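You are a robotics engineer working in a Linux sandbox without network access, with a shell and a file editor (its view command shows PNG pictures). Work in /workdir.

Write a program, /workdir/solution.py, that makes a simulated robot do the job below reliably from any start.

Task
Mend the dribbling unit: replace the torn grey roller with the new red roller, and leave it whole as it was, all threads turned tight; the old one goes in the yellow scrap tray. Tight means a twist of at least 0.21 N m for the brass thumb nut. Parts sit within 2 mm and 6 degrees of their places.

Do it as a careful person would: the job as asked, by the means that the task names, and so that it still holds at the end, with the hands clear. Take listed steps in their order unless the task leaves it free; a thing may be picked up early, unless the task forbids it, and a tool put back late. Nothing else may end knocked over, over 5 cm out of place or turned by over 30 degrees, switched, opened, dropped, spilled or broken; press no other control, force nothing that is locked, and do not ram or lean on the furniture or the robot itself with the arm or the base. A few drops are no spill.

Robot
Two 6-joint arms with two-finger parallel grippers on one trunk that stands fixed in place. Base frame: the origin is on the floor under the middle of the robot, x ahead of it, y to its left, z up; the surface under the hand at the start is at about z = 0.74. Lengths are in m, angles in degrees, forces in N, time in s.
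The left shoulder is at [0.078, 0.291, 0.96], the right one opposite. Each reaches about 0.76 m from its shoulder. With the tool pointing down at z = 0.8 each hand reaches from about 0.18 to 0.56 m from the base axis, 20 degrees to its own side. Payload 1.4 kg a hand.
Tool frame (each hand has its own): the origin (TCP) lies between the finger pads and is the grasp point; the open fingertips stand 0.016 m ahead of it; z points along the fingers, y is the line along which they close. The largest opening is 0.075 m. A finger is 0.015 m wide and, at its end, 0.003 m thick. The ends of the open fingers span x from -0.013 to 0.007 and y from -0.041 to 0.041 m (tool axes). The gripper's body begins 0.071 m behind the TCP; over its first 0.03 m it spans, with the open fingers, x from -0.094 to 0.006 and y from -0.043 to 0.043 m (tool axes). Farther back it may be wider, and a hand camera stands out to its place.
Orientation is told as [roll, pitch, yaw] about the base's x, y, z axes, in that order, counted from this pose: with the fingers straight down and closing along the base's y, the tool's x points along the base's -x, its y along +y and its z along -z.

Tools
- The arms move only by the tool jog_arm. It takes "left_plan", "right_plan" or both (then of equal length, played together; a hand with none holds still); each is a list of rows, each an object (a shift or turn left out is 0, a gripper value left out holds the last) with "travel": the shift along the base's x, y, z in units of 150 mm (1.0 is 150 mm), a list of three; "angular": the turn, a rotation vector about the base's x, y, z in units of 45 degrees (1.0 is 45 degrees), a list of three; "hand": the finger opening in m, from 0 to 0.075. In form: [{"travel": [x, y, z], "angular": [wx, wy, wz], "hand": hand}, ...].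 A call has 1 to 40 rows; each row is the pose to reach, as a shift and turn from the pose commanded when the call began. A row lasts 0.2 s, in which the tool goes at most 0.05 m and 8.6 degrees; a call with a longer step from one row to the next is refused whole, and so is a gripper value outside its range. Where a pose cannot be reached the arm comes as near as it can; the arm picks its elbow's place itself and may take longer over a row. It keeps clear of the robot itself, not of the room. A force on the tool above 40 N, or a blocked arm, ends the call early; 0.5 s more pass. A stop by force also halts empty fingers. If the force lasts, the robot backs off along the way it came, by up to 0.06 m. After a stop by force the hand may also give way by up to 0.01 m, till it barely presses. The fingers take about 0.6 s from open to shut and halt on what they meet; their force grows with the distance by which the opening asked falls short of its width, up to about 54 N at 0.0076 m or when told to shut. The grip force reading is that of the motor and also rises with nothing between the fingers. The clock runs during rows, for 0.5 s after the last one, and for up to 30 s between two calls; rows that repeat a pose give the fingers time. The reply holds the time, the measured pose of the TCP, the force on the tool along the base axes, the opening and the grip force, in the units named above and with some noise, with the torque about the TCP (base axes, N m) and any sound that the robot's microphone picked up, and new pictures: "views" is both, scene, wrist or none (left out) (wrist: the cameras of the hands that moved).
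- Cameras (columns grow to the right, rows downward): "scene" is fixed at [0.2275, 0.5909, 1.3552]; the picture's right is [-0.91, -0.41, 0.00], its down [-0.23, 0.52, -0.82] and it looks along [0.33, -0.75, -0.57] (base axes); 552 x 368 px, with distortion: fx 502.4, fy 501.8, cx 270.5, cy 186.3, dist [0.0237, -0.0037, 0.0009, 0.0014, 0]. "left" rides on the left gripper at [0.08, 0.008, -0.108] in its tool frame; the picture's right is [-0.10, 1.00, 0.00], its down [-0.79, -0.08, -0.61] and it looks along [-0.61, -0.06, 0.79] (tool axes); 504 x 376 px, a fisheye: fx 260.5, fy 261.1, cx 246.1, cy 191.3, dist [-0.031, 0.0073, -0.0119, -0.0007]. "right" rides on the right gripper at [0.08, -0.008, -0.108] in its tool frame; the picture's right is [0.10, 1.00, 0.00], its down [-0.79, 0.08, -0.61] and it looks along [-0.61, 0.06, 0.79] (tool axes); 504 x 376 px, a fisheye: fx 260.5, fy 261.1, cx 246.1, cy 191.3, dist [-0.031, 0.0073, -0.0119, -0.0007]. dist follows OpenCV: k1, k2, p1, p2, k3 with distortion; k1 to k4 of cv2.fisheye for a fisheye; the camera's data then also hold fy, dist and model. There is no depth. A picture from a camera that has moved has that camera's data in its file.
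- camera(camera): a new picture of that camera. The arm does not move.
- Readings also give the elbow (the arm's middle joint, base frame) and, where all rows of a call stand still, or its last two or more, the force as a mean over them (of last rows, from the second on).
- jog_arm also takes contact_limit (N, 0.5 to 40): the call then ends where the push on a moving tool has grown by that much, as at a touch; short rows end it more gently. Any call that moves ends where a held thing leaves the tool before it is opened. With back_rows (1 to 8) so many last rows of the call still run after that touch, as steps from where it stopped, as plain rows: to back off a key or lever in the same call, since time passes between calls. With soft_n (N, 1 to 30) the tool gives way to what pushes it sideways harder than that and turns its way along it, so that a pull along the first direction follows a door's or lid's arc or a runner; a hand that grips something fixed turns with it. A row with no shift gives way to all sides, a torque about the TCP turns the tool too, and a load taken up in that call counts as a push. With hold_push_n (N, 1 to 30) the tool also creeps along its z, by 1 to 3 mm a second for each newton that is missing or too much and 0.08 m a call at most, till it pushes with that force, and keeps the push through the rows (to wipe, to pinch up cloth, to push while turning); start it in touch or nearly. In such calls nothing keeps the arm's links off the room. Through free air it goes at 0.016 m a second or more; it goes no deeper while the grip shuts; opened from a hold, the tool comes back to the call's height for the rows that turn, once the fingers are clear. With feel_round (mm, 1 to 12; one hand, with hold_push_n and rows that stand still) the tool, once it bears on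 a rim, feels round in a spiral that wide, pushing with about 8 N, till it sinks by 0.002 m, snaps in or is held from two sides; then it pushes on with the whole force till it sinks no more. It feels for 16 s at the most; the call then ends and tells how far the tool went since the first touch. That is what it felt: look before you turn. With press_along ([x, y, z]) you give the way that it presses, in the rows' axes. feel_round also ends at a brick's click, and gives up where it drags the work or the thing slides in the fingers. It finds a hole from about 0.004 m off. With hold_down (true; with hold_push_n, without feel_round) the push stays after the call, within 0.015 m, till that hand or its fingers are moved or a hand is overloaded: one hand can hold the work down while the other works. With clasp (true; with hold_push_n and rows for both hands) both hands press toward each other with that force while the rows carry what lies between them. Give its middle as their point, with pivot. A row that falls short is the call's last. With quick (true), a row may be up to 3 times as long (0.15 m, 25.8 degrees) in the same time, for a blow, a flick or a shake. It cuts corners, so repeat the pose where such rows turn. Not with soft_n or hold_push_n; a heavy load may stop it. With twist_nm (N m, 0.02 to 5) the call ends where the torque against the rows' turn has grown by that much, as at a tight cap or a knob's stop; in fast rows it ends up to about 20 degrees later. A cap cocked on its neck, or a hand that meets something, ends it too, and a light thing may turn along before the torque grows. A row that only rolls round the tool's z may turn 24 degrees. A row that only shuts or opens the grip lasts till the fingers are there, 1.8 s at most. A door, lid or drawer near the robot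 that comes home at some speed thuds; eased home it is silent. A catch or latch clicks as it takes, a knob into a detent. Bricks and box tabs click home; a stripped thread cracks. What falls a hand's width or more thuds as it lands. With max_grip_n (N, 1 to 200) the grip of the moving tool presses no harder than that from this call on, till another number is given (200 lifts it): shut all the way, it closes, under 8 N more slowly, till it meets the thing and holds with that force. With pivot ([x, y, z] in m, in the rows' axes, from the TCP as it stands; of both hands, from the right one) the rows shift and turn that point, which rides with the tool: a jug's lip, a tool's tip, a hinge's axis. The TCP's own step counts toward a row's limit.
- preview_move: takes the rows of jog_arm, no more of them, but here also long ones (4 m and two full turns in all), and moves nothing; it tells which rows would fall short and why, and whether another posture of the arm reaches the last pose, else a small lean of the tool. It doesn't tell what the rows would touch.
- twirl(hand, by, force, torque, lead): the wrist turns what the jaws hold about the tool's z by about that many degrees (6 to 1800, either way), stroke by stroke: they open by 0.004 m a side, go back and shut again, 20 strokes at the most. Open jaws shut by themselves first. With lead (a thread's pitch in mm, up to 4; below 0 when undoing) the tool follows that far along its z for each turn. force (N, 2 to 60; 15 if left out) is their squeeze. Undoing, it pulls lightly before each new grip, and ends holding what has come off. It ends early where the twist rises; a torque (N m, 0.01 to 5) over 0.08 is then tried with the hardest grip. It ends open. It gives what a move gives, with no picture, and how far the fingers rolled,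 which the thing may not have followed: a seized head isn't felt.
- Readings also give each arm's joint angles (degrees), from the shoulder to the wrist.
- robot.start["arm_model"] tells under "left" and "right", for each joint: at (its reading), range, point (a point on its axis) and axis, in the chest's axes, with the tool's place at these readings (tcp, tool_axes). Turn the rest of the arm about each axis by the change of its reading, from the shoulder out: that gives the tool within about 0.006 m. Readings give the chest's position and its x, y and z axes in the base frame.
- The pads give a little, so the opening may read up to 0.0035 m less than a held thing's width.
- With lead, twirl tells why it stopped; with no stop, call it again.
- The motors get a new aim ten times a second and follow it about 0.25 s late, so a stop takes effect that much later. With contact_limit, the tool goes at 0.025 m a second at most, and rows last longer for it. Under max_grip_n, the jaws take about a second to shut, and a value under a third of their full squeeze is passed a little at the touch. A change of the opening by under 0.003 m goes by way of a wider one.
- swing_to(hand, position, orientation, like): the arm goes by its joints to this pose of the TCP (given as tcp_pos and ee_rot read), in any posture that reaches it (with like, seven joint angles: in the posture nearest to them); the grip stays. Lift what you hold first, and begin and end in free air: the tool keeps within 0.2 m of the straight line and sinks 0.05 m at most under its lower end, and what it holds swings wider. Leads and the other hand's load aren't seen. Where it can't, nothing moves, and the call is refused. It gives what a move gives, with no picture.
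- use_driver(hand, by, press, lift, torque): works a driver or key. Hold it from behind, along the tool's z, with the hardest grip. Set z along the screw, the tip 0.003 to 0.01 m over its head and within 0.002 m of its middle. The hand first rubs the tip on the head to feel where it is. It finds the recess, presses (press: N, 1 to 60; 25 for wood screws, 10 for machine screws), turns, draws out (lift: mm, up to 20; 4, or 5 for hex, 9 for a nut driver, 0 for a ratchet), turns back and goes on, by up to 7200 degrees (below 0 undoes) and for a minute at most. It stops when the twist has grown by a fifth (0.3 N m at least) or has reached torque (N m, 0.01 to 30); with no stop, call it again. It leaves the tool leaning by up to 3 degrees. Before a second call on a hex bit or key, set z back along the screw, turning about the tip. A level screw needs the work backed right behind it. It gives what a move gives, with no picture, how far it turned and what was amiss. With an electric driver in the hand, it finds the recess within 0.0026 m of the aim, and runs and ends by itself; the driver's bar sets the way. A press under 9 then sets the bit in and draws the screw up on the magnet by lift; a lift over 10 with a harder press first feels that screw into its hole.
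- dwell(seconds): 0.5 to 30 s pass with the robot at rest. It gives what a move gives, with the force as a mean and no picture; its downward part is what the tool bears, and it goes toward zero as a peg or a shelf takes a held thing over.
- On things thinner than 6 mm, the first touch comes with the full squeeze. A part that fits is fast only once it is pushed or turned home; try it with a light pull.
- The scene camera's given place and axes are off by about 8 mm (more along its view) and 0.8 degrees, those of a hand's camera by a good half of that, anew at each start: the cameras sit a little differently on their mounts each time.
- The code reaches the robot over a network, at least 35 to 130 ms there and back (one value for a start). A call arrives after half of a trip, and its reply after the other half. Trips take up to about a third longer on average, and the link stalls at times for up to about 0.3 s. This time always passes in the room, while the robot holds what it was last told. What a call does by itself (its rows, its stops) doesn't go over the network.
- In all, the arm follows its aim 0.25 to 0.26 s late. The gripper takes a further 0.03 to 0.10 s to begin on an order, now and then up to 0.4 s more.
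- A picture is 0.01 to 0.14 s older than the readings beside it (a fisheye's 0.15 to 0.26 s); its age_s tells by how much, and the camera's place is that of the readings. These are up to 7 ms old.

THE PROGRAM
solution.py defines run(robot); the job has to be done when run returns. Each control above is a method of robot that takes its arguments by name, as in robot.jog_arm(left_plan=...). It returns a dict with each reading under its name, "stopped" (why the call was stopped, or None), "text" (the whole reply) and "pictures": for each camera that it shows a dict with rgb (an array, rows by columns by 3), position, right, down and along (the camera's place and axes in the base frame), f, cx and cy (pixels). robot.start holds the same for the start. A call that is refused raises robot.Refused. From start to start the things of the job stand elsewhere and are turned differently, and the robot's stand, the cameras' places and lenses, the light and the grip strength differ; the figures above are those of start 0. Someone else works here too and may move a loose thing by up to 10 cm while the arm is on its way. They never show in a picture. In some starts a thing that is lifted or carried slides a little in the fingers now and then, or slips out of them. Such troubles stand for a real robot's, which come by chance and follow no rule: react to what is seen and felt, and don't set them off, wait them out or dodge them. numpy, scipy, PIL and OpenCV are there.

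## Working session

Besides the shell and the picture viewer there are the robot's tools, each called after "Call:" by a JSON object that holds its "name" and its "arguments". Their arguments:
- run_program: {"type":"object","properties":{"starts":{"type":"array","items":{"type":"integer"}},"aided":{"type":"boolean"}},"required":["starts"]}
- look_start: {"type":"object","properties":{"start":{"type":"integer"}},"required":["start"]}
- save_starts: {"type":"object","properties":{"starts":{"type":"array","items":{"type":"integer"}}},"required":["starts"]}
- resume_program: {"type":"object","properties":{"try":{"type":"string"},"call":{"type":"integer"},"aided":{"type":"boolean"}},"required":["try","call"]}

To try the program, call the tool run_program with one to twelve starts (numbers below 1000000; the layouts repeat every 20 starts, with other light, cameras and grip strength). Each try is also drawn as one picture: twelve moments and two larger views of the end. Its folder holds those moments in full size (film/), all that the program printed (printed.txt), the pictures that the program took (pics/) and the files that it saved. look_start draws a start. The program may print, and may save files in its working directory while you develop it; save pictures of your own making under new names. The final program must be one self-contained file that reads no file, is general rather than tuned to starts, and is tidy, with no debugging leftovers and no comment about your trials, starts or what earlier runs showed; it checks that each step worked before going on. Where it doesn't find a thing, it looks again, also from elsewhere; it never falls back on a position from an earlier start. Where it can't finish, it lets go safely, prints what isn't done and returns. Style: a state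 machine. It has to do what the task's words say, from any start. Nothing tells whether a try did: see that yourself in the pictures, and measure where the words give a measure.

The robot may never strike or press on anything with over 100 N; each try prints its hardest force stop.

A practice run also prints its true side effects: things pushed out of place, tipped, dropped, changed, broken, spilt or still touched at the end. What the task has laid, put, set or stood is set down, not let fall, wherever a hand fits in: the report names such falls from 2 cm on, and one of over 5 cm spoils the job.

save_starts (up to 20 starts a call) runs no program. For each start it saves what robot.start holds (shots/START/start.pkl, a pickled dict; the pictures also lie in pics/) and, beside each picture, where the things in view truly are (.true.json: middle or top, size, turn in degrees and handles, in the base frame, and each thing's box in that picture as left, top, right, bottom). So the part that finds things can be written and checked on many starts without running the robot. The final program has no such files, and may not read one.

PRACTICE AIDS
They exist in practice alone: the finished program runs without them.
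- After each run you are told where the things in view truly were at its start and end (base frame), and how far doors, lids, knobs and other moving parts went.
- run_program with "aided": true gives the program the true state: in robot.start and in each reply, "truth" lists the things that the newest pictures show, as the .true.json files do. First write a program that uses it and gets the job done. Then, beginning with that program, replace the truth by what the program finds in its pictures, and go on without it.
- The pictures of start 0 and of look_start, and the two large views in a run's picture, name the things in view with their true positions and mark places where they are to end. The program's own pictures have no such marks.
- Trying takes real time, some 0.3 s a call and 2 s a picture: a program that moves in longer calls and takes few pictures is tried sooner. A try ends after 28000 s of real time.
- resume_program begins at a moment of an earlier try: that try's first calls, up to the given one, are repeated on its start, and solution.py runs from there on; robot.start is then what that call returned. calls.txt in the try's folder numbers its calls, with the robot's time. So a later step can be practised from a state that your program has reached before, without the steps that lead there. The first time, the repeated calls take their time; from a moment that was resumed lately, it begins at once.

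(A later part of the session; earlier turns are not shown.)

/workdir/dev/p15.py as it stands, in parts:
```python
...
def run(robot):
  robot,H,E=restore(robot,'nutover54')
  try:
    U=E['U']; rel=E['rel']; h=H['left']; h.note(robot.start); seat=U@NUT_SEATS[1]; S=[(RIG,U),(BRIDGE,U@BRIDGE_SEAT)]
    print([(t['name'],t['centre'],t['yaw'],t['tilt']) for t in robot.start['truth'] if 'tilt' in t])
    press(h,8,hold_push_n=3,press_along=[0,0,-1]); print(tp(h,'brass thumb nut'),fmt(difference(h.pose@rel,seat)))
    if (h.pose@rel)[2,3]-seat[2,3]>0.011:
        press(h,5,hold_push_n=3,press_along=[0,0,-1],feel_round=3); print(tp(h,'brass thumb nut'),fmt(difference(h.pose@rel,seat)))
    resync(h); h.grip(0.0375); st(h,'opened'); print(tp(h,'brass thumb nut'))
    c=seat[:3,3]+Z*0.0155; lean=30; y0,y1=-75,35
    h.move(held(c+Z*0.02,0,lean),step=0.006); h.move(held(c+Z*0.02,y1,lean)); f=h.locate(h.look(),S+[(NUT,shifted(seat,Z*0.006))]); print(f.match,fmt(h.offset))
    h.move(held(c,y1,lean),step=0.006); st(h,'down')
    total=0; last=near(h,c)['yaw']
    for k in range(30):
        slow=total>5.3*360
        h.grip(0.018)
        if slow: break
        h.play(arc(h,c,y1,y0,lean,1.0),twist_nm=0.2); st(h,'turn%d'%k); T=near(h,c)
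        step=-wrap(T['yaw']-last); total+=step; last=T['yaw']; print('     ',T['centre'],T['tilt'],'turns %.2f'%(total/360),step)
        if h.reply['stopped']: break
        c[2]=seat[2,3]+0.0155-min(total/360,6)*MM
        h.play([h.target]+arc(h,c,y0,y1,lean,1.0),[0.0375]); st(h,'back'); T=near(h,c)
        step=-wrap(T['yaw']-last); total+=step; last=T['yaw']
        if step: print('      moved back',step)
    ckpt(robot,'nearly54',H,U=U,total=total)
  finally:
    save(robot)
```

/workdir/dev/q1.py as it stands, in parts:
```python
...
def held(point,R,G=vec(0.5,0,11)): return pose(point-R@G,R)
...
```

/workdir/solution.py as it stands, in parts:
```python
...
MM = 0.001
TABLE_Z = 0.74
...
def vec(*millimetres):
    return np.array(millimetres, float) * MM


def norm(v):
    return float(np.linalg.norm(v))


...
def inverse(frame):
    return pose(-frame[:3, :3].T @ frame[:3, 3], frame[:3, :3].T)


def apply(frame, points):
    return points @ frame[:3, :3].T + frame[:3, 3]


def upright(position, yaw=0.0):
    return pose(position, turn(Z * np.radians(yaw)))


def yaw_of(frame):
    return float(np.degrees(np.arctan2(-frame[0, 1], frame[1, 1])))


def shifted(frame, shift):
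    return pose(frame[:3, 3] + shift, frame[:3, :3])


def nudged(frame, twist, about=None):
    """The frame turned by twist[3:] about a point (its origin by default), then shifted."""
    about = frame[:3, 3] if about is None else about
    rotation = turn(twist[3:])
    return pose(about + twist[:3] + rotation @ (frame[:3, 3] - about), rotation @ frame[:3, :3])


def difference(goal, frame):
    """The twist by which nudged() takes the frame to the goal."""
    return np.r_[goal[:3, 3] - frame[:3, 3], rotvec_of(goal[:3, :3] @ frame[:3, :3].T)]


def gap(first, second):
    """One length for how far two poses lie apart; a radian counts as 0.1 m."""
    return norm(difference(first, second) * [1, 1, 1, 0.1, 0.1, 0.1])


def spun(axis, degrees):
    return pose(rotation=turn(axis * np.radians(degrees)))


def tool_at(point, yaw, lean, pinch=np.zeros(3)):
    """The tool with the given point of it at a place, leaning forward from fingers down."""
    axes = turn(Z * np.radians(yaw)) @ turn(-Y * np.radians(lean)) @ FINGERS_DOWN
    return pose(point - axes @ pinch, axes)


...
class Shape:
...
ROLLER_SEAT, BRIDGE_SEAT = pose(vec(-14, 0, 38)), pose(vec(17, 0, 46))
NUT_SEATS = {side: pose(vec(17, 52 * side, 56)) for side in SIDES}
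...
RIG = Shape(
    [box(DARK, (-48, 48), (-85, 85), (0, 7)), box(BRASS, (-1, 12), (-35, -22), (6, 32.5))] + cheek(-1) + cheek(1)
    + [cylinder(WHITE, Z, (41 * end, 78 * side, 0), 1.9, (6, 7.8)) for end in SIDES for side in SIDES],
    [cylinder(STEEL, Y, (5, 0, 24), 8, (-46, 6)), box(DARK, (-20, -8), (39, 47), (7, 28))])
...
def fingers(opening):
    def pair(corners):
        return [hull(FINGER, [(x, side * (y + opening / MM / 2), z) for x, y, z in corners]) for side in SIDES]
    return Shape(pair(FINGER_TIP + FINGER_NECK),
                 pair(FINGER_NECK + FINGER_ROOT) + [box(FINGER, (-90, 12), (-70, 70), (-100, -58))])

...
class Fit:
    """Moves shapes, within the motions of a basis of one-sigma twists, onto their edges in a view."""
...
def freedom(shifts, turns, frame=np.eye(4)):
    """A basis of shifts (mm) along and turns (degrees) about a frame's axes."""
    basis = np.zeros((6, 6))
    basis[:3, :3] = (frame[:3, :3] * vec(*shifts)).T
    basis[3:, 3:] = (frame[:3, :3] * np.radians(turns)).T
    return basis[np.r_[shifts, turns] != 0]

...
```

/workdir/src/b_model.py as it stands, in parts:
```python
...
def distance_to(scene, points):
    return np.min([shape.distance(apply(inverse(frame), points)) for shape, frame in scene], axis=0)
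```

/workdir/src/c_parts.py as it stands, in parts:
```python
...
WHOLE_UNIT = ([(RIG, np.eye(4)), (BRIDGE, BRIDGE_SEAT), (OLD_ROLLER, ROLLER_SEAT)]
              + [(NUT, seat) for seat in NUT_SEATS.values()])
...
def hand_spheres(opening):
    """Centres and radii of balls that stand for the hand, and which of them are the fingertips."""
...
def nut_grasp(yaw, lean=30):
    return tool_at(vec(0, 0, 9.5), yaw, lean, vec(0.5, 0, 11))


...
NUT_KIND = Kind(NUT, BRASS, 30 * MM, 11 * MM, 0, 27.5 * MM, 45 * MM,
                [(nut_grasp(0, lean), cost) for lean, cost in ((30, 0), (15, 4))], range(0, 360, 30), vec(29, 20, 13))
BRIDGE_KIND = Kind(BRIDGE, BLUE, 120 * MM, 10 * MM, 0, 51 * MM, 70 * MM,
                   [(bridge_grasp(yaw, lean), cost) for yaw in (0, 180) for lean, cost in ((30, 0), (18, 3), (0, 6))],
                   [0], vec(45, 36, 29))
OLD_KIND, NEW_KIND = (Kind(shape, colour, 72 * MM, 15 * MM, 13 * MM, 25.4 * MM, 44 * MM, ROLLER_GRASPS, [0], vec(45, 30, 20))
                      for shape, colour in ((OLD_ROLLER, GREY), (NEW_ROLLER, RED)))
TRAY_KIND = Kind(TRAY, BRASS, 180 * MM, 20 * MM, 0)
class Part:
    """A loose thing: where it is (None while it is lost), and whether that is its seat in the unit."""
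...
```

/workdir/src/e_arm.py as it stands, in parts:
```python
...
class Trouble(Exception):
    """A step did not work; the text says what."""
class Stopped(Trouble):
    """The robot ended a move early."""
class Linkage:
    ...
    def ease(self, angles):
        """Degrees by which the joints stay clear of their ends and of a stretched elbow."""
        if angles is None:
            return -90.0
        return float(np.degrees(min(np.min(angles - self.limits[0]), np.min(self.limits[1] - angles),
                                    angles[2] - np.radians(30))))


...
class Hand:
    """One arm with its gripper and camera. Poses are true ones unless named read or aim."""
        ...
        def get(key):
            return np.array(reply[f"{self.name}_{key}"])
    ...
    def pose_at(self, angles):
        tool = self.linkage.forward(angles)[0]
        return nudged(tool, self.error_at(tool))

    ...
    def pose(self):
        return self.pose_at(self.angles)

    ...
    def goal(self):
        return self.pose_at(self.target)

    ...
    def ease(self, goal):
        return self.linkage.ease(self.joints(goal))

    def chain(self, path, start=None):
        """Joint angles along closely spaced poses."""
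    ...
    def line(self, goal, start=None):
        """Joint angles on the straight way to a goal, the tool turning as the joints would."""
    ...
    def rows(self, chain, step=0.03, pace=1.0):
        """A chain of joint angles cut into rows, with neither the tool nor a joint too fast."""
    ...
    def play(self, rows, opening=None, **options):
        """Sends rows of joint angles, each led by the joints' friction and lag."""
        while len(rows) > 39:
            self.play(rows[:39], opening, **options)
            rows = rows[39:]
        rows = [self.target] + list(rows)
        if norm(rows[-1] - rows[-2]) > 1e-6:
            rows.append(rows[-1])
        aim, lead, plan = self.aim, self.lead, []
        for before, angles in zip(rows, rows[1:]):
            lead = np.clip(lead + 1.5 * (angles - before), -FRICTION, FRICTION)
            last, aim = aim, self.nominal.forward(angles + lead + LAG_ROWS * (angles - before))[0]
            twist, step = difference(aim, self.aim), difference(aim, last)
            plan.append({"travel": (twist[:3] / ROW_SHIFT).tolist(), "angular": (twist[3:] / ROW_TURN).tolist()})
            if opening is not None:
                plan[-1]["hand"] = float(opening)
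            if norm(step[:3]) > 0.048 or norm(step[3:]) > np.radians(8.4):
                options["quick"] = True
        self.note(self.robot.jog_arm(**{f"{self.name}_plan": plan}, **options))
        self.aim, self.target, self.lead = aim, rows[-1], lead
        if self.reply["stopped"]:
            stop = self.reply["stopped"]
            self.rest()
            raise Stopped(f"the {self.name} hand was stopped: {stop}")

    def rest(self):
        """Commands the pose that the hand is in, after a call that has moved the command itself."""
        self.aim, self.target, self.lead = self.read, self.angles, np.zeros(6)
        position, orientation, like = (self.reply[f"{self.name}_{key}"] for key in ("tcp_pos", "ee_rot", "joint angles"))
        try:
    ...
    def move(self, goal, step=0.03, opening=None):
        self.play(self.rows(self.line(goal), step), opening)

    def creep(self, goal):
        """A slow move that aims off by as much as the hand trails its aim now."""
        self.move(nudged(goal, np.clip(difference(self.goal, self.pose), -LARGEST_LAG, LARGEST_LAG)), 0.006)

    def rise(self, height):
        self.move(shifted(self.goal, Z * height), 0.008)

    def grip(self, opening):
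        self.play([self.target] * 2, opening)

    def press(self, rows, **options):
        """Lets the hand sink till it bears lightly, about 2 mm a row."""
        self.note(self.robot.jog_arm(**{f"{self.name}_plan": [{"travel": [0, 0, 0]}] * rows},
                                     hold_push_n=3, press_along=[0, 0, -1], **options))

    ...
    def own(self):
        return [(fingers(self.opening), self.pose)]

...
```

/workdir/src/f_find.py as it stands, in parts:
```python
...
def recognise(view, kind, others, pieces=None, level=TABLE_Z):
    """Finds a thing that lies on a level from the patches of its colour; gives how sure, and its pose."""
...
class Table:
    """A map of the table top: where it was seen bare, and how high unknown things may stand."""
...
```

```bash
cd /workdir && python3 - <<'E'
s=open('/workdir/src/e_arm.py').read()
s=s.replace('''        if self.reply["stopped"]:
            stop = self.reply["stopped"]
            self.rest()
            raise Stopped(f"the {self.name} hand was stopped: {stop}")
''','''        stop = self.reply["stopped"]
        short = next((key for key in self.reply if key.startswith(f"{self.name} hand")), None)
        if stop or short:
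            missed = gap(self.read, aim) > 10 * MM
            self.rest()
            if stop or missed:
                raise Stopped(stop or short)
''')
open('/workdir/src/e_arm.py','w').write(s)
E
cat > src/g_bench.py <<'E'


# ------------------------------------------------------------------------ looking and moving

# Poses for the left hand, mirrored for the right: x, y, z in mm, yaw and lean in degrees.
PARK, PLAIN_VIEW = (240, 360, 970, 0, 5), (240, 360, 900, 0, -5)
LOOKOUTS = [(440, 250, 970, 0, 25), (440, 50, 970, -15, 25), (340, 170, 960, 0, 8), (360, 60, 970, -15, 8),
            (400, 380, 950, 15, 20), (500, 170, 930, 0, 30), (280, 80, 930, -20, 0)]
HOVER = 45 * MM
SURE = 0.25


def station(hand, x, y, z, yaw, lean):
    return tool_at(vec(x, y * hand.side, z), yaw * hand.side, lean)


class Bench:
    """What is known of the things on the table, and how the hands look and move among them."""

    def __init__(self, robot):
        self.hands = [Hand(robot, "left"), Hand(robot, "right")]
        self.table, self.unit = Table(), None
        self.nuts = [Part("brass thumb nut", NUT_KIND, seat) for seat in NUT_SEATS.values()]
        self.bridge = Part("blue clamp bridge", BRIDGE_KIND, BRIDGE_SEAT)
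        self.old = Part("torn grey roller", OLD_KIND, ROLLER_SEAT)
        self.new = Part("new red roller", NEW_KIND, ROLLER_SEAT)
        self.tray = Part("yellow scrap tray", TRAY_KIND)
        self.parts = self.nuts + [self.bridge, self.old, self.new, self.tray]
        self.hand, self.held, self.hold = self.hands[0], None, None

    def scene(self, *without):
        """The unit and the parts whose places are known, but for the held one."""
        parts = [part for part in self.parts if part.frame is not None and part not in (self.held, *without)]
        return ([] if self.unit is None else [(RIG, self.unit)]) + [part.scene[0] for part in parts]

    def in_view(self, *without):
        """The scene as the working hand's camera sees it: with the fingers and what they hold."""
        carried = self.held is not None and self.held not in without
        return self.scene(*without) + self.hand.own() + [(self.held.kind.shape, self.hand.pose @ self.hold)] * 1 if carried else self.scene(*without) + self.hand.own()

    def clearances(self, centres, radii, scene):
        """How far each ball stays from the table and the scene, and from unknown things."""
        above = centres[:, 2] - TABLE_Z - radii
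        known = np.minimum(above, distance_to(scene, centres) - radii) if scene else above
        return known, above - self.table.at(self.table.height, centres)

    def use(self, hand):
        """Makes way for the other hand, if that is the one to work next."""
        if hand is not self.hand:
            self.park()
            self.hand = hand

    def park(self):
        self.travel(station(self.hand, *PARK))

    def travel(self, goal, opening=None):
        """Goes up, over and down to a pose, no higher than the things on the way call for."""
        hand, start = self.hand, self.hand.goal
        centres, radii, _ = hand_spheres(max(hand.opening, opening or 0))
        if self.held:
            load = apply(self.hold, self.held.kind.shape.points[::5])
            centres, radii = np.vstack([centres, load]), np.r_[radii, np.zeros(len(load))]
        for level in np.arange(min(start[2, 3], goal[2, 3]), 1.0, 0.012):
            try:
                up = hand.line(shifted(start, Z * max(level - start[2, 3], 0)))
                over = hand.line(shifted(goal, Z * max(level - goal[2, 3], 0)), up[-1])
                down = hand.line(goal, over[-1])
            except Trouble:
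                break
            swept = np.vstack([apply(hand.pose_at(angles), centres) for angles in hand.rows(over, 0.012, 0.5) + over[:1]])
            known, unknown = self.clearances(swept, np.resize(radii, len(swept)), self.scene())
            if known.min() > 15 * MM and (unknown.min() > 5 * MM or level > TABLE_Z + 0.13):
                legs = [hand.rows(leg, step) for leg, step in ((up, 0.015), (over, 0.028), (down, 0.012))]
                return hand.play([row for leg in legs for row in leg + leg[-1:]], opening)
        raise Trouble(f"the {hand.name} hand has no clear way to {goal[:3, 3].round(3)}")

    def look(self, needs_unit=False):
        """Takes a picture and, if the unit shows in it, learns from that where the hand truly is."""
        hand = self.hand
        view, tool = hand.look(), hand.pose
        fixed = [part for part in self.parts if part.seated and part is not self.held]
        unit = [(RIG, self.unit)] + [part.scene[0] for part in fixed]
        for shift, degrees, reaches in ((4, 1.5, (16, 8, 4, 3)), (8, 3, (40, 24, 12, 6, 3, 3)))[:1 + needs_unit]:
            fit = Fit(view, unit, self.in_view(*fixed)[1:], freedom([shift] * 3, [degrees] * 3), tool[:3, 3], reaches)
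            if fit.match > 0.38 and fit.count > 80:
                hand.learn(inverse(fit.motion) @ tool)
                view.camera = hand.pose @ hand.mount
                return view
        if needs_unit:
            raise Trouble("the unit does not show where it should")
        return view

    def sight(self, view, part, shifts, turns, reaches=(20, 10, 5, 3)):
        """Brings a part's pose up to date from a picture; tells whether it showed near its place."""
        kind = part.kind
        sure, frame = refit(view, kind.colour, [(kind.shape, np.eye(4))], part.frame, self.in_view(part),
                            freedom(shifts, turns), reaches)
        if sure > SURE:
            part.frame = frame
        return sure > SURE

    def calibrate(self):
        for hand in self.hands:
            hand.move(station(hand, *PARK), opening=0.075)
        for hand in self.hands:
            for shift in (vec(0, 0, 0), vec(40, 0, -20), vec(0, -60 * hand.side, 0), vec(60, 60 * hand.side, 0)):
                hand.move(shifted(station(hand, *PLAIN_VIEW), shift))
                if hand.calibrate(hand.look()):
                    break
            else:
                raise Trouble(f"the {hand.name} camera does not show the fingertips")
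            hand.move(station(hand, *PARK))

    def register(self, view):
        """Finds the whole unit in a picture, with no guess, and learns the hand's pose from it."""
        hand, tool = self.hand, self.hand.pose
        sure, seen = recognise(view, BRIDGE_KIND._replace(top=56 * MM), hand.own(), WHOLE_UNIT)
        if sure < 0.3:
            return
        if self.unit is None:
            level = nudged(seen, np.r_[0, 0, 0, np.cross(seen[:3, 2], Z)], tool[:3, 3])
            self.unit = upright([*level[:2, 3], TABLE_Z], yaw_of(level))
            for part in self.nuts + [self.bridge, self.old]:
                part.frame, part.seated = self.unit @ part.seat, True
        hand.learn(self.unit @ inverse(seen) @ tool)
        view.camera = hand.pose @ hand.mount

    def spot(self, view, part):
        """Looks for a lost part anywhere in a picture."""
        sure, frame = recognise(view, part.kind, self.in_view(part))
        if sure > SURE:
            ray = frame[:3, 3] - view.camera[:3, 3]
            slide = ray * max(TABLE_Z + part.kind.rest - frame[2, 3], 0) / ray[2]
            part.frame = shifted(frame, slide)

    def lost(self):
        return [part for part in self.parts if part.frame is None]

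    def survey(self):
        """Finds the unit, the new roller and the tray, and maps the table around them."""
        views = []
        for lookouts in (LOOKOUTS[:3], LOOKOUTS[3:]):
            for hand, lookout in itertools.product(self.hands, lookouts):
                self.use(hand)
                self.travel(station(hand, *lookout))
                view = hand.look()
                self.register(view)
                if hand.sightings:
                    views.append((view, hand.own()))
                    for part in self.lost():
                        self.spot(view, part)
            if all(hand.sightings for hand in self.hands) and not self.lost():
                for view, fingers_then in views:
                    self.table.add(view, self.scene() + fingers_then)
                return
        raise Trouble("not found: " + ("the unit" if self.unit is None else ", ".join(part.name for part in self.lost())))

    def search(self):
        """Looks for the lost parts from here, then from each hand's lookouts."""
        hands = sorted(self.hands, key=lambda hand: hand is not self.hand)
        for hand, lookout in [(self.hand, None), *itertools.product(hands, LOOKOUTS)]:
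            if not self.lost():
                return
            if lookout:
                self.use(hand)
                self.travel(station(hand, *lookout), 0.075)
            view = self.look()
            for part in self.lost():
                self.spot(view, part)
        if self.lost():
            raise Trouble("not found: " + ", ".join(part.name for part in self.lost()))
E
python3 - <<'E'
s=open('/workdir/src/g_bench.py').read()
s=s.replace('''        carried = self.held is not None and self.held not in without
        return self.scene(*without) + self.hand.own() + [(self.held.kind.shape, self.hand.pose @ self.hold)] * 1 if carried else self.scene(*without) + self.hand.own()
''','''        carried = [] if self.held in (None, *without) else [(self.held.kind.shape, self.hand.pose @ self.hold)]
        return self.scene(*without) + self.hand.own() + carried
''')
open('/workdir/src/g_bench.py','w').write(s)
E
cat > src/h_carry.py <<'E'


# ---------------------------------------------------------------------------------- carrying

def turned(part, frames):
    """These poses of a part, each in all the turns that leave the part the same."""
    return [frame @ spun(Z, degrees) for frame in frames for degrees in part.kind.turns]


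class Porter(Bench):
    """Chooses grasps and free spots, picks parts up and puts them down."""

    def merit(self, hand, part, tool):
        """How comfortably a hand holds a part in a pose; minus infinity where it cannot."""
        centres, radii, tips = hand_spheres(part.kind.opening)
        known, unknown = (values / MM for values in self.clearances(apply(tool, centres), radii, self.scene(part)))
        margins = [4 * (known[tips].min() + 2), 1.5 * (known[~tips].min() - 3), 16]
        for height in (0, 1.5 * HOVER):
            if min(margins) > 0:
                margins.append(hand.ease(shifted(tool, Z * height)) - 4)
        return min(margins) - 0.4 * np.clip(8 - unknown[~tips].min(), 0, 25) if min(margins) > 0 else -np.inf

    def merits(self, part, frames, wanted=True):
        """Merit by hand, grasp and frame; of the hands' grasps only the wanted ones are rated."""
        table = np.full((len(self.hands), len(part.kind.grasps), len(frames)), -np.inf)
        for hand, index in np.argwhere(np.broadcast_to(wanted, table.shape[:2])):
            grasp, cost = part.kind.grasps[index]
            table[hand, index] = [self.merit(self.hands[hand], part, frame @ grasp) - cost for frame in frames]
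        return table

    def free_spots(self, part, yaws, count=5):
        """Poses for a part on bare table, clear of everything, as near to the unit as may be."""
        outline = part.kind.shape.points[::4] * [1, 1, 0]
        grid = np.array([(x, y, 0) for x in np.arange(-0.22, 0.13, 0.015) for y in np.arange(-0.3, 0.31, 0.015)])
        grid = self.unit[:3, 3] + grid[np.argsort(np.linalg.norm(grid + 0.05 * X, axis=1))]
        spots = []
        for yaw in yaws:
            points = grid[:, None] + apply(spun(Z, yaw), outline)
            things = distance_to(self.scene(part), (points + 5 * MM * Z).reshape(-1, 3)).reshape(len(grid), -1)
            free = grid[(self.table.at(self.table.room, points).min(axis=1) > 16 * MM) & (things.min(axis=1) > 32 * MM)]
            for _ in range(count):
                if len(free):
                    spots.append(upright(free[0] + Z * part.kind.rest, yaw))
                    free = free[np.linalg.norm(free - free[0], axis=1) > 0.06]
        return spots

    def parking(self, part):
        yaws = {self.bridge: (0, -30, 30), self.old: range(0, 360, 30), self.new: range(0, 360, 30)}.get(part, [0])
        return self.free_spots(part, yaws)

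    def carry(self, part, places):
        """Takes a part to one of some places, or to a spot from which another grasp gets it there."""
        sources = turned(part, [part.frame])
        start = self.merits(part, sources)
        usable = start.max(axis=2)
        finish = self.merits(part, turned(part, places()), True).max(axis=2, initial=-np.inf)
        values = np.minimum(usable, finish)
        if values.max() < 5:
            spots = turned(part, self.parking(part))
            between = self.merits(part, spots, np.isfinite(np.maximum(usable, finish)))
            onward = np.minimum(between, finish[..., None]).max(axis=(0, 1))
            detours = np.minimum(np.minimum(between, usable[..., None]), onward)
            if detours.max(initial=-np.inf) > values.max() + 4:
                values = detours.max(axis=2)
                best = detours[np.unravel_index(values.argmax(), values.shape)]
                stops = [spot for spot, value in zip(spots, best) if value > best.max() - 2]
                return self.transfer(part, sources, start, values, lambda: stops) and False
        return self.transfer(part, sources, start, values, places)

    def transfer(self, part, sources, start, values, places):
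        if not np.isfinite(values.max()):
            raise Trouble(f"no grasp takes the {part.name} from where it is to where it goes")
        values = values + [[1.0 * (hand is self.hand)] for hand in self.hands]
        hand, index = np.unravel_index(values.argmax(), values.shape)
        self.use(self.hands[hand])
        part.frame = sources[start[hand, index].argmax()]
        self.pick(part, part.kind.grasps[index][0])
        self.put(places)
        return True

    def pick(self, part, grasp):
        hand, kind = self.hand, part.kind
        self.travel(shifted(part.frame @ grasp, Z * HOVER), kind.opening)
        for height, slack in ((18 * MM, 5), (0, 2)):
            view, planned = self.look(part.seated), part.frame
            shifts, turns = ((0.5, 0.5, 0.5), (0.3, 0.3, 0.3)) if part.seated else ((slack, slack, slack / 2), (1, 1, slack))
            if not self.sight(view, part, shifts, turns) or gap(part.frame, planned) > 0.025:
                part.frame, part.seated = None, False
                raise Trouble(f"the {part.name} is no longer where it was seen")
            hand.creep(shifted(part.frame @ grasp, Z * height))
        hand.grip(kind.width - 9 * MM)
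        self.lift(part)

    def lift(self, part):
        """Lifts the part that the fingers have shut on, and sees how it sits in them."""
        hand = self.hand
        self.held, self.hold, part.seated = part, inverse(hand.pose) @ part.frame, False
        self.feel_hold()
        hand.rise(HOVER)
        self.see_hold(self.look())

    def feel_hold(self):
        if abs(self.hand.opening - self.held.kind.width + 1 * MM) > 4 * MM:
            raise Trouble(f"the fingers do not hold the {self.held.name}")

    def see_hold(self, view):
        """Brings up to date how the held part sits between the fingers."""
        self.feel_hold()
        part, tool = self.held, self.hand.pose
        for basis, reaches in ((freedom((1.5, 1, 1.5), (1, 3, 1), tool), (10, 5, 3, 3)),
                               (freedom((5, 1, 5), (2, 12, 2), tool), (40, 20, 10, 5, 3, 3))):
            sure, part.frame = refit(view, part.kind.colour, [(part.kind.shape, np.eye(4))], tool @ self.hold,
                                     self.in_view(part), basis, reaches)
            if sure > 0.33:
                self.hold = inverse(tool) @ part.frame
                return
        raise Trouble(f"the {part.name} does not show between the fingers")

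    def choose(self, places):
        """The best of some places for the held part, as it sits in the fingers now."""
        frames, grasp = turned(self.held, places), inverse(self.hold)
        values = [self.merit(self.hand, self.held, frame @ grasp) - gap(frame @ grasp, self.hand.goal) / 0.03 for frame in frames]
        if not np.isfinite(max(values, default=-np.inf)):
            raise Trouble(f"there is no place within reach for the {self.held.name}")
        return frames[int(np.argmax(values))]

    def put(self, places):
        """Sets the held part down in its seat, in the tray or on the table."""
        part, hand, place = self.held, self.hand, self.choose(places())
        seating = part.seat is not None and norm((self.unit @ part.seat - place)[:3, 3]) < 10 * MM
        heights = part.kind.hovers if seating else (HOVER, 10 * MM)
        self.travel(shifted(place, Z * heights[0]) @ inverse(self.hold))
        view = self.look(seating)
        self.see_hold(view)
        if not seating:
            place = self.confirm(view, place)
        for height in heights[1:]:
            hand.creep(shifted(place, Z * height) @ inverse(self.hold))
            self.see_hold(self.look(seating))
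        if seating:
            self.align(place, heights[-1])
        self.lower(place, seating)
        self.release(place, seating)

    def confirm(self, view, place):
        """Sees that the tray, or the bare table, is still under a place; gives the place as it is now."""
        tray, part = self.tray, self.held
        if self.in_tray(place):
            within = inverse(tray.frame) @ place
            if not self.sight(view, tray, (6, 6, 3), (1, 1, 4), (30, 14, 7, 3)):
                tray.frame = None
                raise Trouble("the tray is no longer where it was seen")
            return tray.frame @ within
        self.table.add(view, self.in_view())
        if self.table.at(self.table.room, apply(place, part.kind.shape.points)).min() < 6 * MM:
            raise Trouble(f"something lies where the {part.name} was to go")
        return place

    def in_tray(self, frame):
        return self.tray.frame is not None and (np.abs(inverse(self.tray.frame) @ frame)[:3, 3] < vec(50, 75, 30)).all()

    def miss(self, place):
        """How far the held part is from a place, along the table and upward."""
        frame, ends = self.hand.pose @ self.hold, np.outer([-0.4, 0.4], Y) * self.held.kind.length
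        errors = apply(frame, ends) - apply(place, ends)
        return np.linalg.norm(errors[:, :2], axis=1).max(), errors[:, 2].mean()

    def align(self, place, height):
        for _ in range(3):
            if self.miss(place)[0] < 1 * MM:
                return
            self.hand.rise(6 * MM)
            self.hand.creep(shifted(place, Z * height) @ inverse(self.hold))
            self.see_hold(self.look(True))

    def lower(self, place, seating):
        """Lets the held part sink onto its place; where it catches on a rim, feels for the way in."""
        hand = self.hand
        try:
            hand.press(int(self.miss(place)[1] / (2 * MM)) + 4)
            for options in ({}, {"feel_round": 3}, {})[:3 if seating else 1]:
                if self.miss(place)[1] > 3 * MM:
                    hand.press(5 if options else min(int(self.miss(place)[1] / (2 * MM)) + 3, 20), **options)
        finally:
            hand.rest()
        self.feel_hold()
        if self.miss(place)[1] > (3.5 if seating else 7) * MM:
            raise Trouble(f"the {self.held.name} does not go down into its place")

    def release(self, place, seating):
        part, hand = self.held, self.hand
        hand.grip(part.kind.width + 11 * MM)
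        self.held, part.frame = None, place if seating else hand.pose @ self.hold
        hand.rise(30 * MM)
        view = self.look(seating)
        if not self.sight(view, part, (2, 2, 2), (2, 2, 3), (14, 7, 3, 3)):
            part.frame = None
            raise Trouble(f"the {part.name} is not where it was put")
        if seating and norm((part.frame - place)[:3, 3]) > 2 * MM:
            raise Trouble(f"the {part.name} does not sit in its seat")
        if seating:
            part.frame, part.seated = place, True
E
cat > src/i_job.py <<'E'


# -------------------------------------------------------------------------------- thumb nuts

PITCH, THREAD_TURNS = 1 * MM, 6
NUT_OPEN, NUT_SHUT = 38 * MM, 18 * MM
TIGHT_TWIST = 0.4


class Spanner:
    """Turns a thumb nut on its stud, stroke by stroke, with a hand that leans to reach it."""

    def __init__(self, bench, nut):
        self.bench, self.nut, self.seat = bench, nut, bench.unit @ nut.seat
        windows = [(self.window(hand), hand) for hand in bench.hands]
        (self.low, self.high), self.hand = max(windows, key=lambda pair: np.ptp(pair[0]) + 25 * (pair[1] is bench.hand))
        if self.high - self.low < 30:
            raise Trouble("no hand has room to turn the thumb nut")

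    @property
    def height(self):
        return self.nut.frame[2, 3] - self.seat[2, 3]

    def grasp(self, yaw, lift=0.0):
        return shifted(self.seat @ nut_grasp(yaw), Z * (self.height + lift))

    def window(self, hand):
        """The widest range of yaws, 120 degrees at the most, in which a hand's joints are at ease."""
        yaws = np.arange(-110, 111, 5)
        eases = np.array([hand.ease(self.grasp(yaw)) for yaw in yaws])
        ranges = [(end - start, eases[start:end + 1].min(), start, end)
                  for start in range(len(yaws)) for end in range(start, min(start + 25, len(yaws)))]
        _, _, start, end = max((entry for entry in ranges if entry[1] > 16), default=(0, 0, 0, 0))
        return yaws[start], yaws[end]

    def yaw(self):
        return yaw_of(inverse(self.seat) @ self.hand.pose)

    def arc(self, start, end, lift=0.0):
        return [self.grasp(yaw, lift) for yaw in np.linspace(start, end, int(abs(end - start) / 5) + 2)]

    def approach(self, start, end):
        """Comes over the nut and sees where the hand truly is along the strokes to come."""
        bench, hand = self.bench, self.hand
        bench.use(hand)
        bench.travel(self.grasp(end, 35 * MM), NUT_OPEN)
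        bench.look(True)
        for yaw in (end, (start + end) / 2, start):
            hand.play(hand.rows(hand.chain(self.arc(self.yaw(), yaw, 14 * MM))))
            bench.look(True)

    def take_hold(self, yaw):
        """Opens the fingers, swings back above the nut and grips it again."""
        hand = self.hand
        back = hand.chain(self.arc(self.yaw(), yaw, 12 * MM))
        down = hand.chain([self.grasp(yaw)], back[-1])
        hand.play([hand.target, back[1], back[1]] + hand.rows(back[1:], pace=1.2) + back[-1:] + hand.rows(down, 0.006), NUT_OPEN)
        hand.grip(NUT_SHUT)
        if abs(hand.opening - NUT_KIND.width + 1 * MM) > 4 * MM or gap(hand.pose, hand.goal) > 8 * MM:
            raise Trouble("the fingers missed the thumb nut")

    def stroke(self, start, end, **options):
        """One grip and turn; tells by how many turns it moved the nut, and whether it was stopped."""
        self.take_hold(start)
        before, stopped = self.yaw(), False
        try:
            self.hand.play(self.hand.rows(self.hand.chain(self.arc(start, end))), **options)
        except Stopped:
            stopped = True
        turns = (self.yaw() - before) / 360
        self.nut.frame = shifted(self.seat, Z * np.clip(self.height + turns * PITCH, 0, THREAD_TURNS * PITCH))
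        return abs(turns), stopped

    def comes_off(self):
        """Pulls lightly at the gripped nut; a free one rises with the hand."""
        hand, before = self.hand, self.hand.pose[2, 3]
        try:
            hand.rise(11 * MM)
        except Stopped:
            return False
        free = hand.pose[2, 3] - before > 6 * MM and hand.opening > NUT_KIND.width - 5 * MM
        if free:
            self.nut.frame = shifted(self.nut.frame, Z * (hand.pose[2, 3] - before))
        else:
            hand.rise(-11 * MM)
        return free

    def unscrew(self):
        """Turns the nut till it comes off the stud, and lifts it."""
        self.approach(self.low, self.high)
        turns, expected = 0.0, THREAD_TURNS + 0.15 - self.height / PITCH
        self.nut.tight = False
        while turns < expected + 8:
            turns += max(self.stroke(self.low, self.high)[0], 0.1)
            if turns > expected:
                if self.comes_off():
                    return self.bench.lift(self.nut)
                expected += 0.6
                if expected > 3 * THREAD_TURNS:
                    break
        raise Trouble("the thumb nut does not come off")

    def screw_on(self):
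        """Runs the nut down till it bears on the bridge, and tightens it."""
        self.approach(self.high, self.low)
        turns = 0.0
        while turns < 2 * THREAD_TURNS:
            moved, stopped = self.stroke(self.high, self.low, twist_nm=0.2)
            turns += max(moved, 0.1)
            if stopped and any(self.tighten(yaw) for yaw in self.high - np.array([8, 20, 33])):
                self.hand.grip(NUT_OPEN)
                self.hand.rest()
                self.hand.rise(30 * MM)
                return
        raise Trouble("the thumb nut does not get tight")

    def tighten(self, start):
        """Turns on in small steps; tells whether the twist grew to what tight calls for, with a margin."""
        hand, twists = self.hand, [0.0]
        self.take_hold(start)
        slack = hand.torque[2]
        for yaw in np.arange(start - 3, max(start - 45, self.low), -3):
            hand.play(hand.chain([self.grasp(yaw)])[1:] * 2)
            twists.append(hand.torque[2] - slack)
            if min(twists[-2:]) > TIGHT_TWIST - 0.05 and twists[-1] > TIGHT_TWIST:
                return True
            if twists[-1] < max(twists) - 0.2:
                break
        return False


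# ------------------------------------------------------------------------- the state machine

State = Enum("State", "SURVEY REMOVE_NUTS REMOVE_BRIDGE SCRAP_OLD FIT_NEW FIT_BRIDGE FIT_NUTS INSPECT RECOVER GIVE_UP DONE")
TASKS = {State.SURVEY: "find the unit, the new roller and the tray", State.REMOVE_NUTS: "take the thumb nuts off",
         State.REMOVE_BRIDGE: "take the bridge off", State.SCRAP_OLD: "put the torn roller in the tray",
         State.FIT_NEW: "fit the new roller", State.FIT_BRIDGE: "put the bridge back",
         State.FIT_NUTS: "screw the thumb nuts on tight", State.INSPECT: "look the unit over"}
TRIES = 8


class Job:
    """Each state's method does one step and gives the next state; trouble leads to RECOVER."""

    def __init__(self, robot):
        self.bench = Porter(robot)
        self.state = self.pending = State.SURVEY
        self.tries = Counter()

    def run(self):
        while self.state is not State.DONE:
            if self.state in TASKS:
                self.pending = self.state
            try:
                self.state = getattr(self, self.state.name.lower())()
            except (Trouble, self.bench.hand.robot.Refused) as trouble:
                print(f"Trying to {TASKS[self.pending]}: {trouble}")
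                self.tries[self.pending] += 1
                self.state = State.RECOVER if self.tries[self.pending] < TRIES else State.GIVE_UP

    def survey(self):
        self.bench.calibrate()
        self.bench.survey()
        return State.REMOVE_NUTS

    def remove_nuts(self):
        bench = self.bench
        for nut in bench.nuts:
            if nut.seated:
                Spanner(bench, nut).unscrew()
                bench.put(lambda: bench.parking(nut))
        return State.REMOVE_BRIDGE

    def remove_bridge(self):
        bench = self.bench
        if bench.bridge.seated:
            bench.carry(bench.bridge, lambda: bench.parking(bench.bridge))
        return State.SCRAP_OLD

    def scrap_old(self):
        bench = self.bench
        if bench.in_tray(bench.old.frame):
            return State.FIT_NEW
        beds = [upright(vec(0, y, 17), yaw + half) for y in (-12, 12) for yaw in (-25, 0, 25) for half in (0, 180)]
        bench.carry(bench.old, lambda: [bench.tray.frame @ bed for bed in beds])
        return State.SCRAP_OLD

    def fit(self, part, rise=0.0):
        """Carries a part toward its seat; tells whether it is there."""
        if not part.seated:
            self.bench.carry(part, lambda: [shifted(self.bench.unit @ part.seat, Z * rise)])
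        return part.seated

    def fit_new(self):
        return State.FIT_BRIDGE if self.fit(self.bench.new) else State.FIT_NEW

    def fit_bridge(self):
        return State.FIT_NUTS if self.fit(self.bench.bridge) else State.FIT_BRIDGE

    def fit_nuts(self):
        for nut in self.bench.nuts:
            if not self.fit(nut, THREAD_TURNS * PITCH):
                return State.FIT_NUTS
            if not nut.tight:
                Spanner(self.bench, nut).screw_on()
                nut.tight = True
        return State.INSPECT

    def inspect(self):
        self.bench.look(True)
        self.bench.park()
        print("The new roller is in, both thumb nuts are tight and the torn roller lies in the tray.")
        return State.DONE

    def recover(self):
        """Sets down what is held, gets clear, and finds again what was lost."""
        bench, hand, part = self.bench, self.bench.hand, self.bench.held
        if part and abs(hand.opening - part.kind.width + 1 * MM) < 4 * MM:
            hand.rise(max(TABLE_Z + 0.11 - hand.goal[2, 3], 0))
            bench.see_hold(bench.look())
            bench.put(lambda: bench.parking(part))
        else:
            if part:
                bench.held = part.frame = None
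            hand.grip(min(hand.opening + 12 * MM, 0.075))
            hand.rise(max(TABLE_Z + 0.11 - hand.goal[2, 3], 0))
        if self.pending is not State.SURVEY:
            bench.search()
        return self.pending

    def give_up(self):
        print("Not done: " + "; ".join(task for state, task in TASKS.items() if state.value >= self.pending.value))
        return State.DONE


def run(robot):
    Job(robot).run()
E
cat > dev/mk.sh <<'E'
#!/bin/bash
cd /workdir; cat src/[a-z]_*.py > solution.py
for f in "$@"; do cat dev/$f >> solution.py; done
python3 -c "import ast;ast.parse(open('/workdir/solution.py').read())"
E
cat > dev/trace.py <<'E'

import pickle,time,traceback
np.set_printoptions(precision=2,suppress=True,linewidth=200,formatter={'float':lambda x:'%.1f'%x})
LOG=[];DEV={'calls':0}
def fmt(tw): return np.r_[tw[:3]*1000,np.degrees(tw[3:])]
def pz(T): return 'None' if T is None else '(%.0f %.0f %.1f y%.0f t%.0f)'%(*(T[:3,3]*1000),yaw_of(T),np.degrees(np.arccos(min(abs(T[2,2]),1))))
def say(*a): print('%4d|'%DEV['calls'],*a,flush=True)
def truths(name):
    return ' '.join('%s y%.0f t%.0f'%(np.array(t['centre'])*1000,t['yaw'],t.get('tilt',-1)) for t in DEV.get('truth') or [] if t['name']==name and 'centre' in t)
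class Spy:
    def __init__(s,r): s.r=r; s.start=r.start; s.Refused=r.Refused
    def __getattr__(s,k):
        def f(**kw):
            DEV['calls']+=1; rep=getattr(s.r,k)(**kw)
            if rep.get('truth'): DEV['truth']=rep['truth']
            extra=[l for l in rep['text'].split('\n') if l.startswith(('stopped','left hand','right hand','sound','the mic','heard')) or 'sound' in l or 'microphone' in l]
            if extra: say('   !',k,extra)
            if k=='camera': DEV['pic']=rep['pictures'][kw['camera']]
            return rep
        return f
_look=Hand.look
def look(self):
    view=_look(self); b=DEV['job'].bench
    LOG.append(dict(hand=self.name,call=DEV['calls'],pic=DEV['pic'],read=self.read,angles=self.angles,opening=self.opening,mount=self.mount,truth=DEV.get('truth'),camera=view.camera,view=view,unit=b.unit,frames=[p.frame for p in b.parts],seated=[p.seated for p in b.parts],held=b.parts.index(b.held) if b.held else None,hold=b.hold))
    return view
Hand.look=look
_learn=Hand.learn
def learn(self,T):
    f=DEV.get('fit'); say('    learn',self.name,pz(T),'%.2f n%.0f'%(f.match,f.count),fmt(difference(T,self.pose))); _learn(self,T)
Hand.learn=learn
_Fit=Fit.__init__
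def fit_init(self,*a,**k): _Fit(self,*a,**k); DEV['fit']=self
Fit.__init__=fit_init
_refit=refit
def refit(view,colour,pieces,frame,*a):
    s,T=_refit(view,colour,pieces,frame,*a); say('    refit c%d %.2f m%.2f'%(colour,s,DEV['fit'].match),pz(T),fmt(difference(T,frame))); return s,T
def wrap_method(cls,name,after=None):
    old=getattr(cls,name)
    def f(self,*a,**k):
        t0=time.time()
        try: r=old(self,*a,**k)
        except Exception as e:
            if not isinstance(e,Trouble): say(traceback.format_exc())
            raise
        say(' ',name,after(self,r,*a) if after else '','%.0fs'%(time.time()-t0)); return r
    setattr(cls,name,f)
def hs(h): return '%s %s lag %s o%.1f F%s T%s'%(h.name[0],pz(h.pose),fmt(difference(h.pose,h.goal)),h.opening*1000,h.force,' '.join('%.2f'%x for x in h.torque))
wrap_method(Bench,'travel',lambda s,r,*a:hs(s.hand))
wrap_method(Hand,'creep',lambda s,r,*a:hs(s))
wrap_method(Hand,'press',lambda s,r,*a:hs(s))
wrap_method(Hand,'rise',lambda s,r,*a:hs(s))
wrap_method(Porter,'lift',lambda s,r,p:p.name+' '+truths(p.name))
wrap_method(Porter,'choose',lambda s,r,*a:pz(r))
wrap_method(Porter,'merits',lambda s,r,*a:str(r.max(axis=2,initial=-np.inf).round(0).tolist()))
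wrap_method(Porter,'align',lambda s,r,p,h:str(np.array(s.miss(p))*1000)+truths(s.held.name))
wrap_method(Porter,'lower',lambda s,r,p,x:str(np.array(s.miss(p))*1000)+truths(s.held.name))
wrap_method(Porter,'release',lambda s,r,*a:' | '.join(truths(p.name) for p in s.parts[1:5]))
wrap_method(Spanner,'__init__',lambda s,r,*a:'%s %d %d'%(s.hand.name,s.low,s.high))
wrap_method(Spanner,'stroke',lambda s,r,*a:'%.0f %s h%.1f %s %s'%(r[0]*360,r[1],s.height*1000,hs(s.hand),truths(s.nut.name)))
wrap_method(Spanner,'comes_off',lambda s,r,*a:str(r))
wrap_method(Spanner,'tighten',lambda s,r,*a:'%s %s %s'%(r,hs(s.hand),truths(s.nut.name)))
for _s in State:
    if _s is not State.DONE: wrap_method(Job,_s.name.lower(),lambda s,r:'=========> %s'%r.name)
def run(robot):
    job=DEV['job']=Job(Spy(robot))
    try: job.run()
    finally:
        for l in LOG: l['camera']=l.pop('view').camera
        pickle.dump(dict(log=LOG,table=(job.bench.table.room,job.bench.table.height),start={k:v for k,v in robot.start.items() if k!='pictures'}),open('log.pkl','wb'))
E
dev/mk.sh trace.py && wc -l solution.py src/*
```

```text
  1568 solution.py
   100 src/a_geo.py
   144 src/b_model.py
   106 src/c_parts.py
   204 src/d_vis.py
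   240 src/e_arm.py
    95 src/f_find.py
   171 src/g_bench.py
   202 src/h_carry.py
   237 src/i_job.py
  3067 total
```

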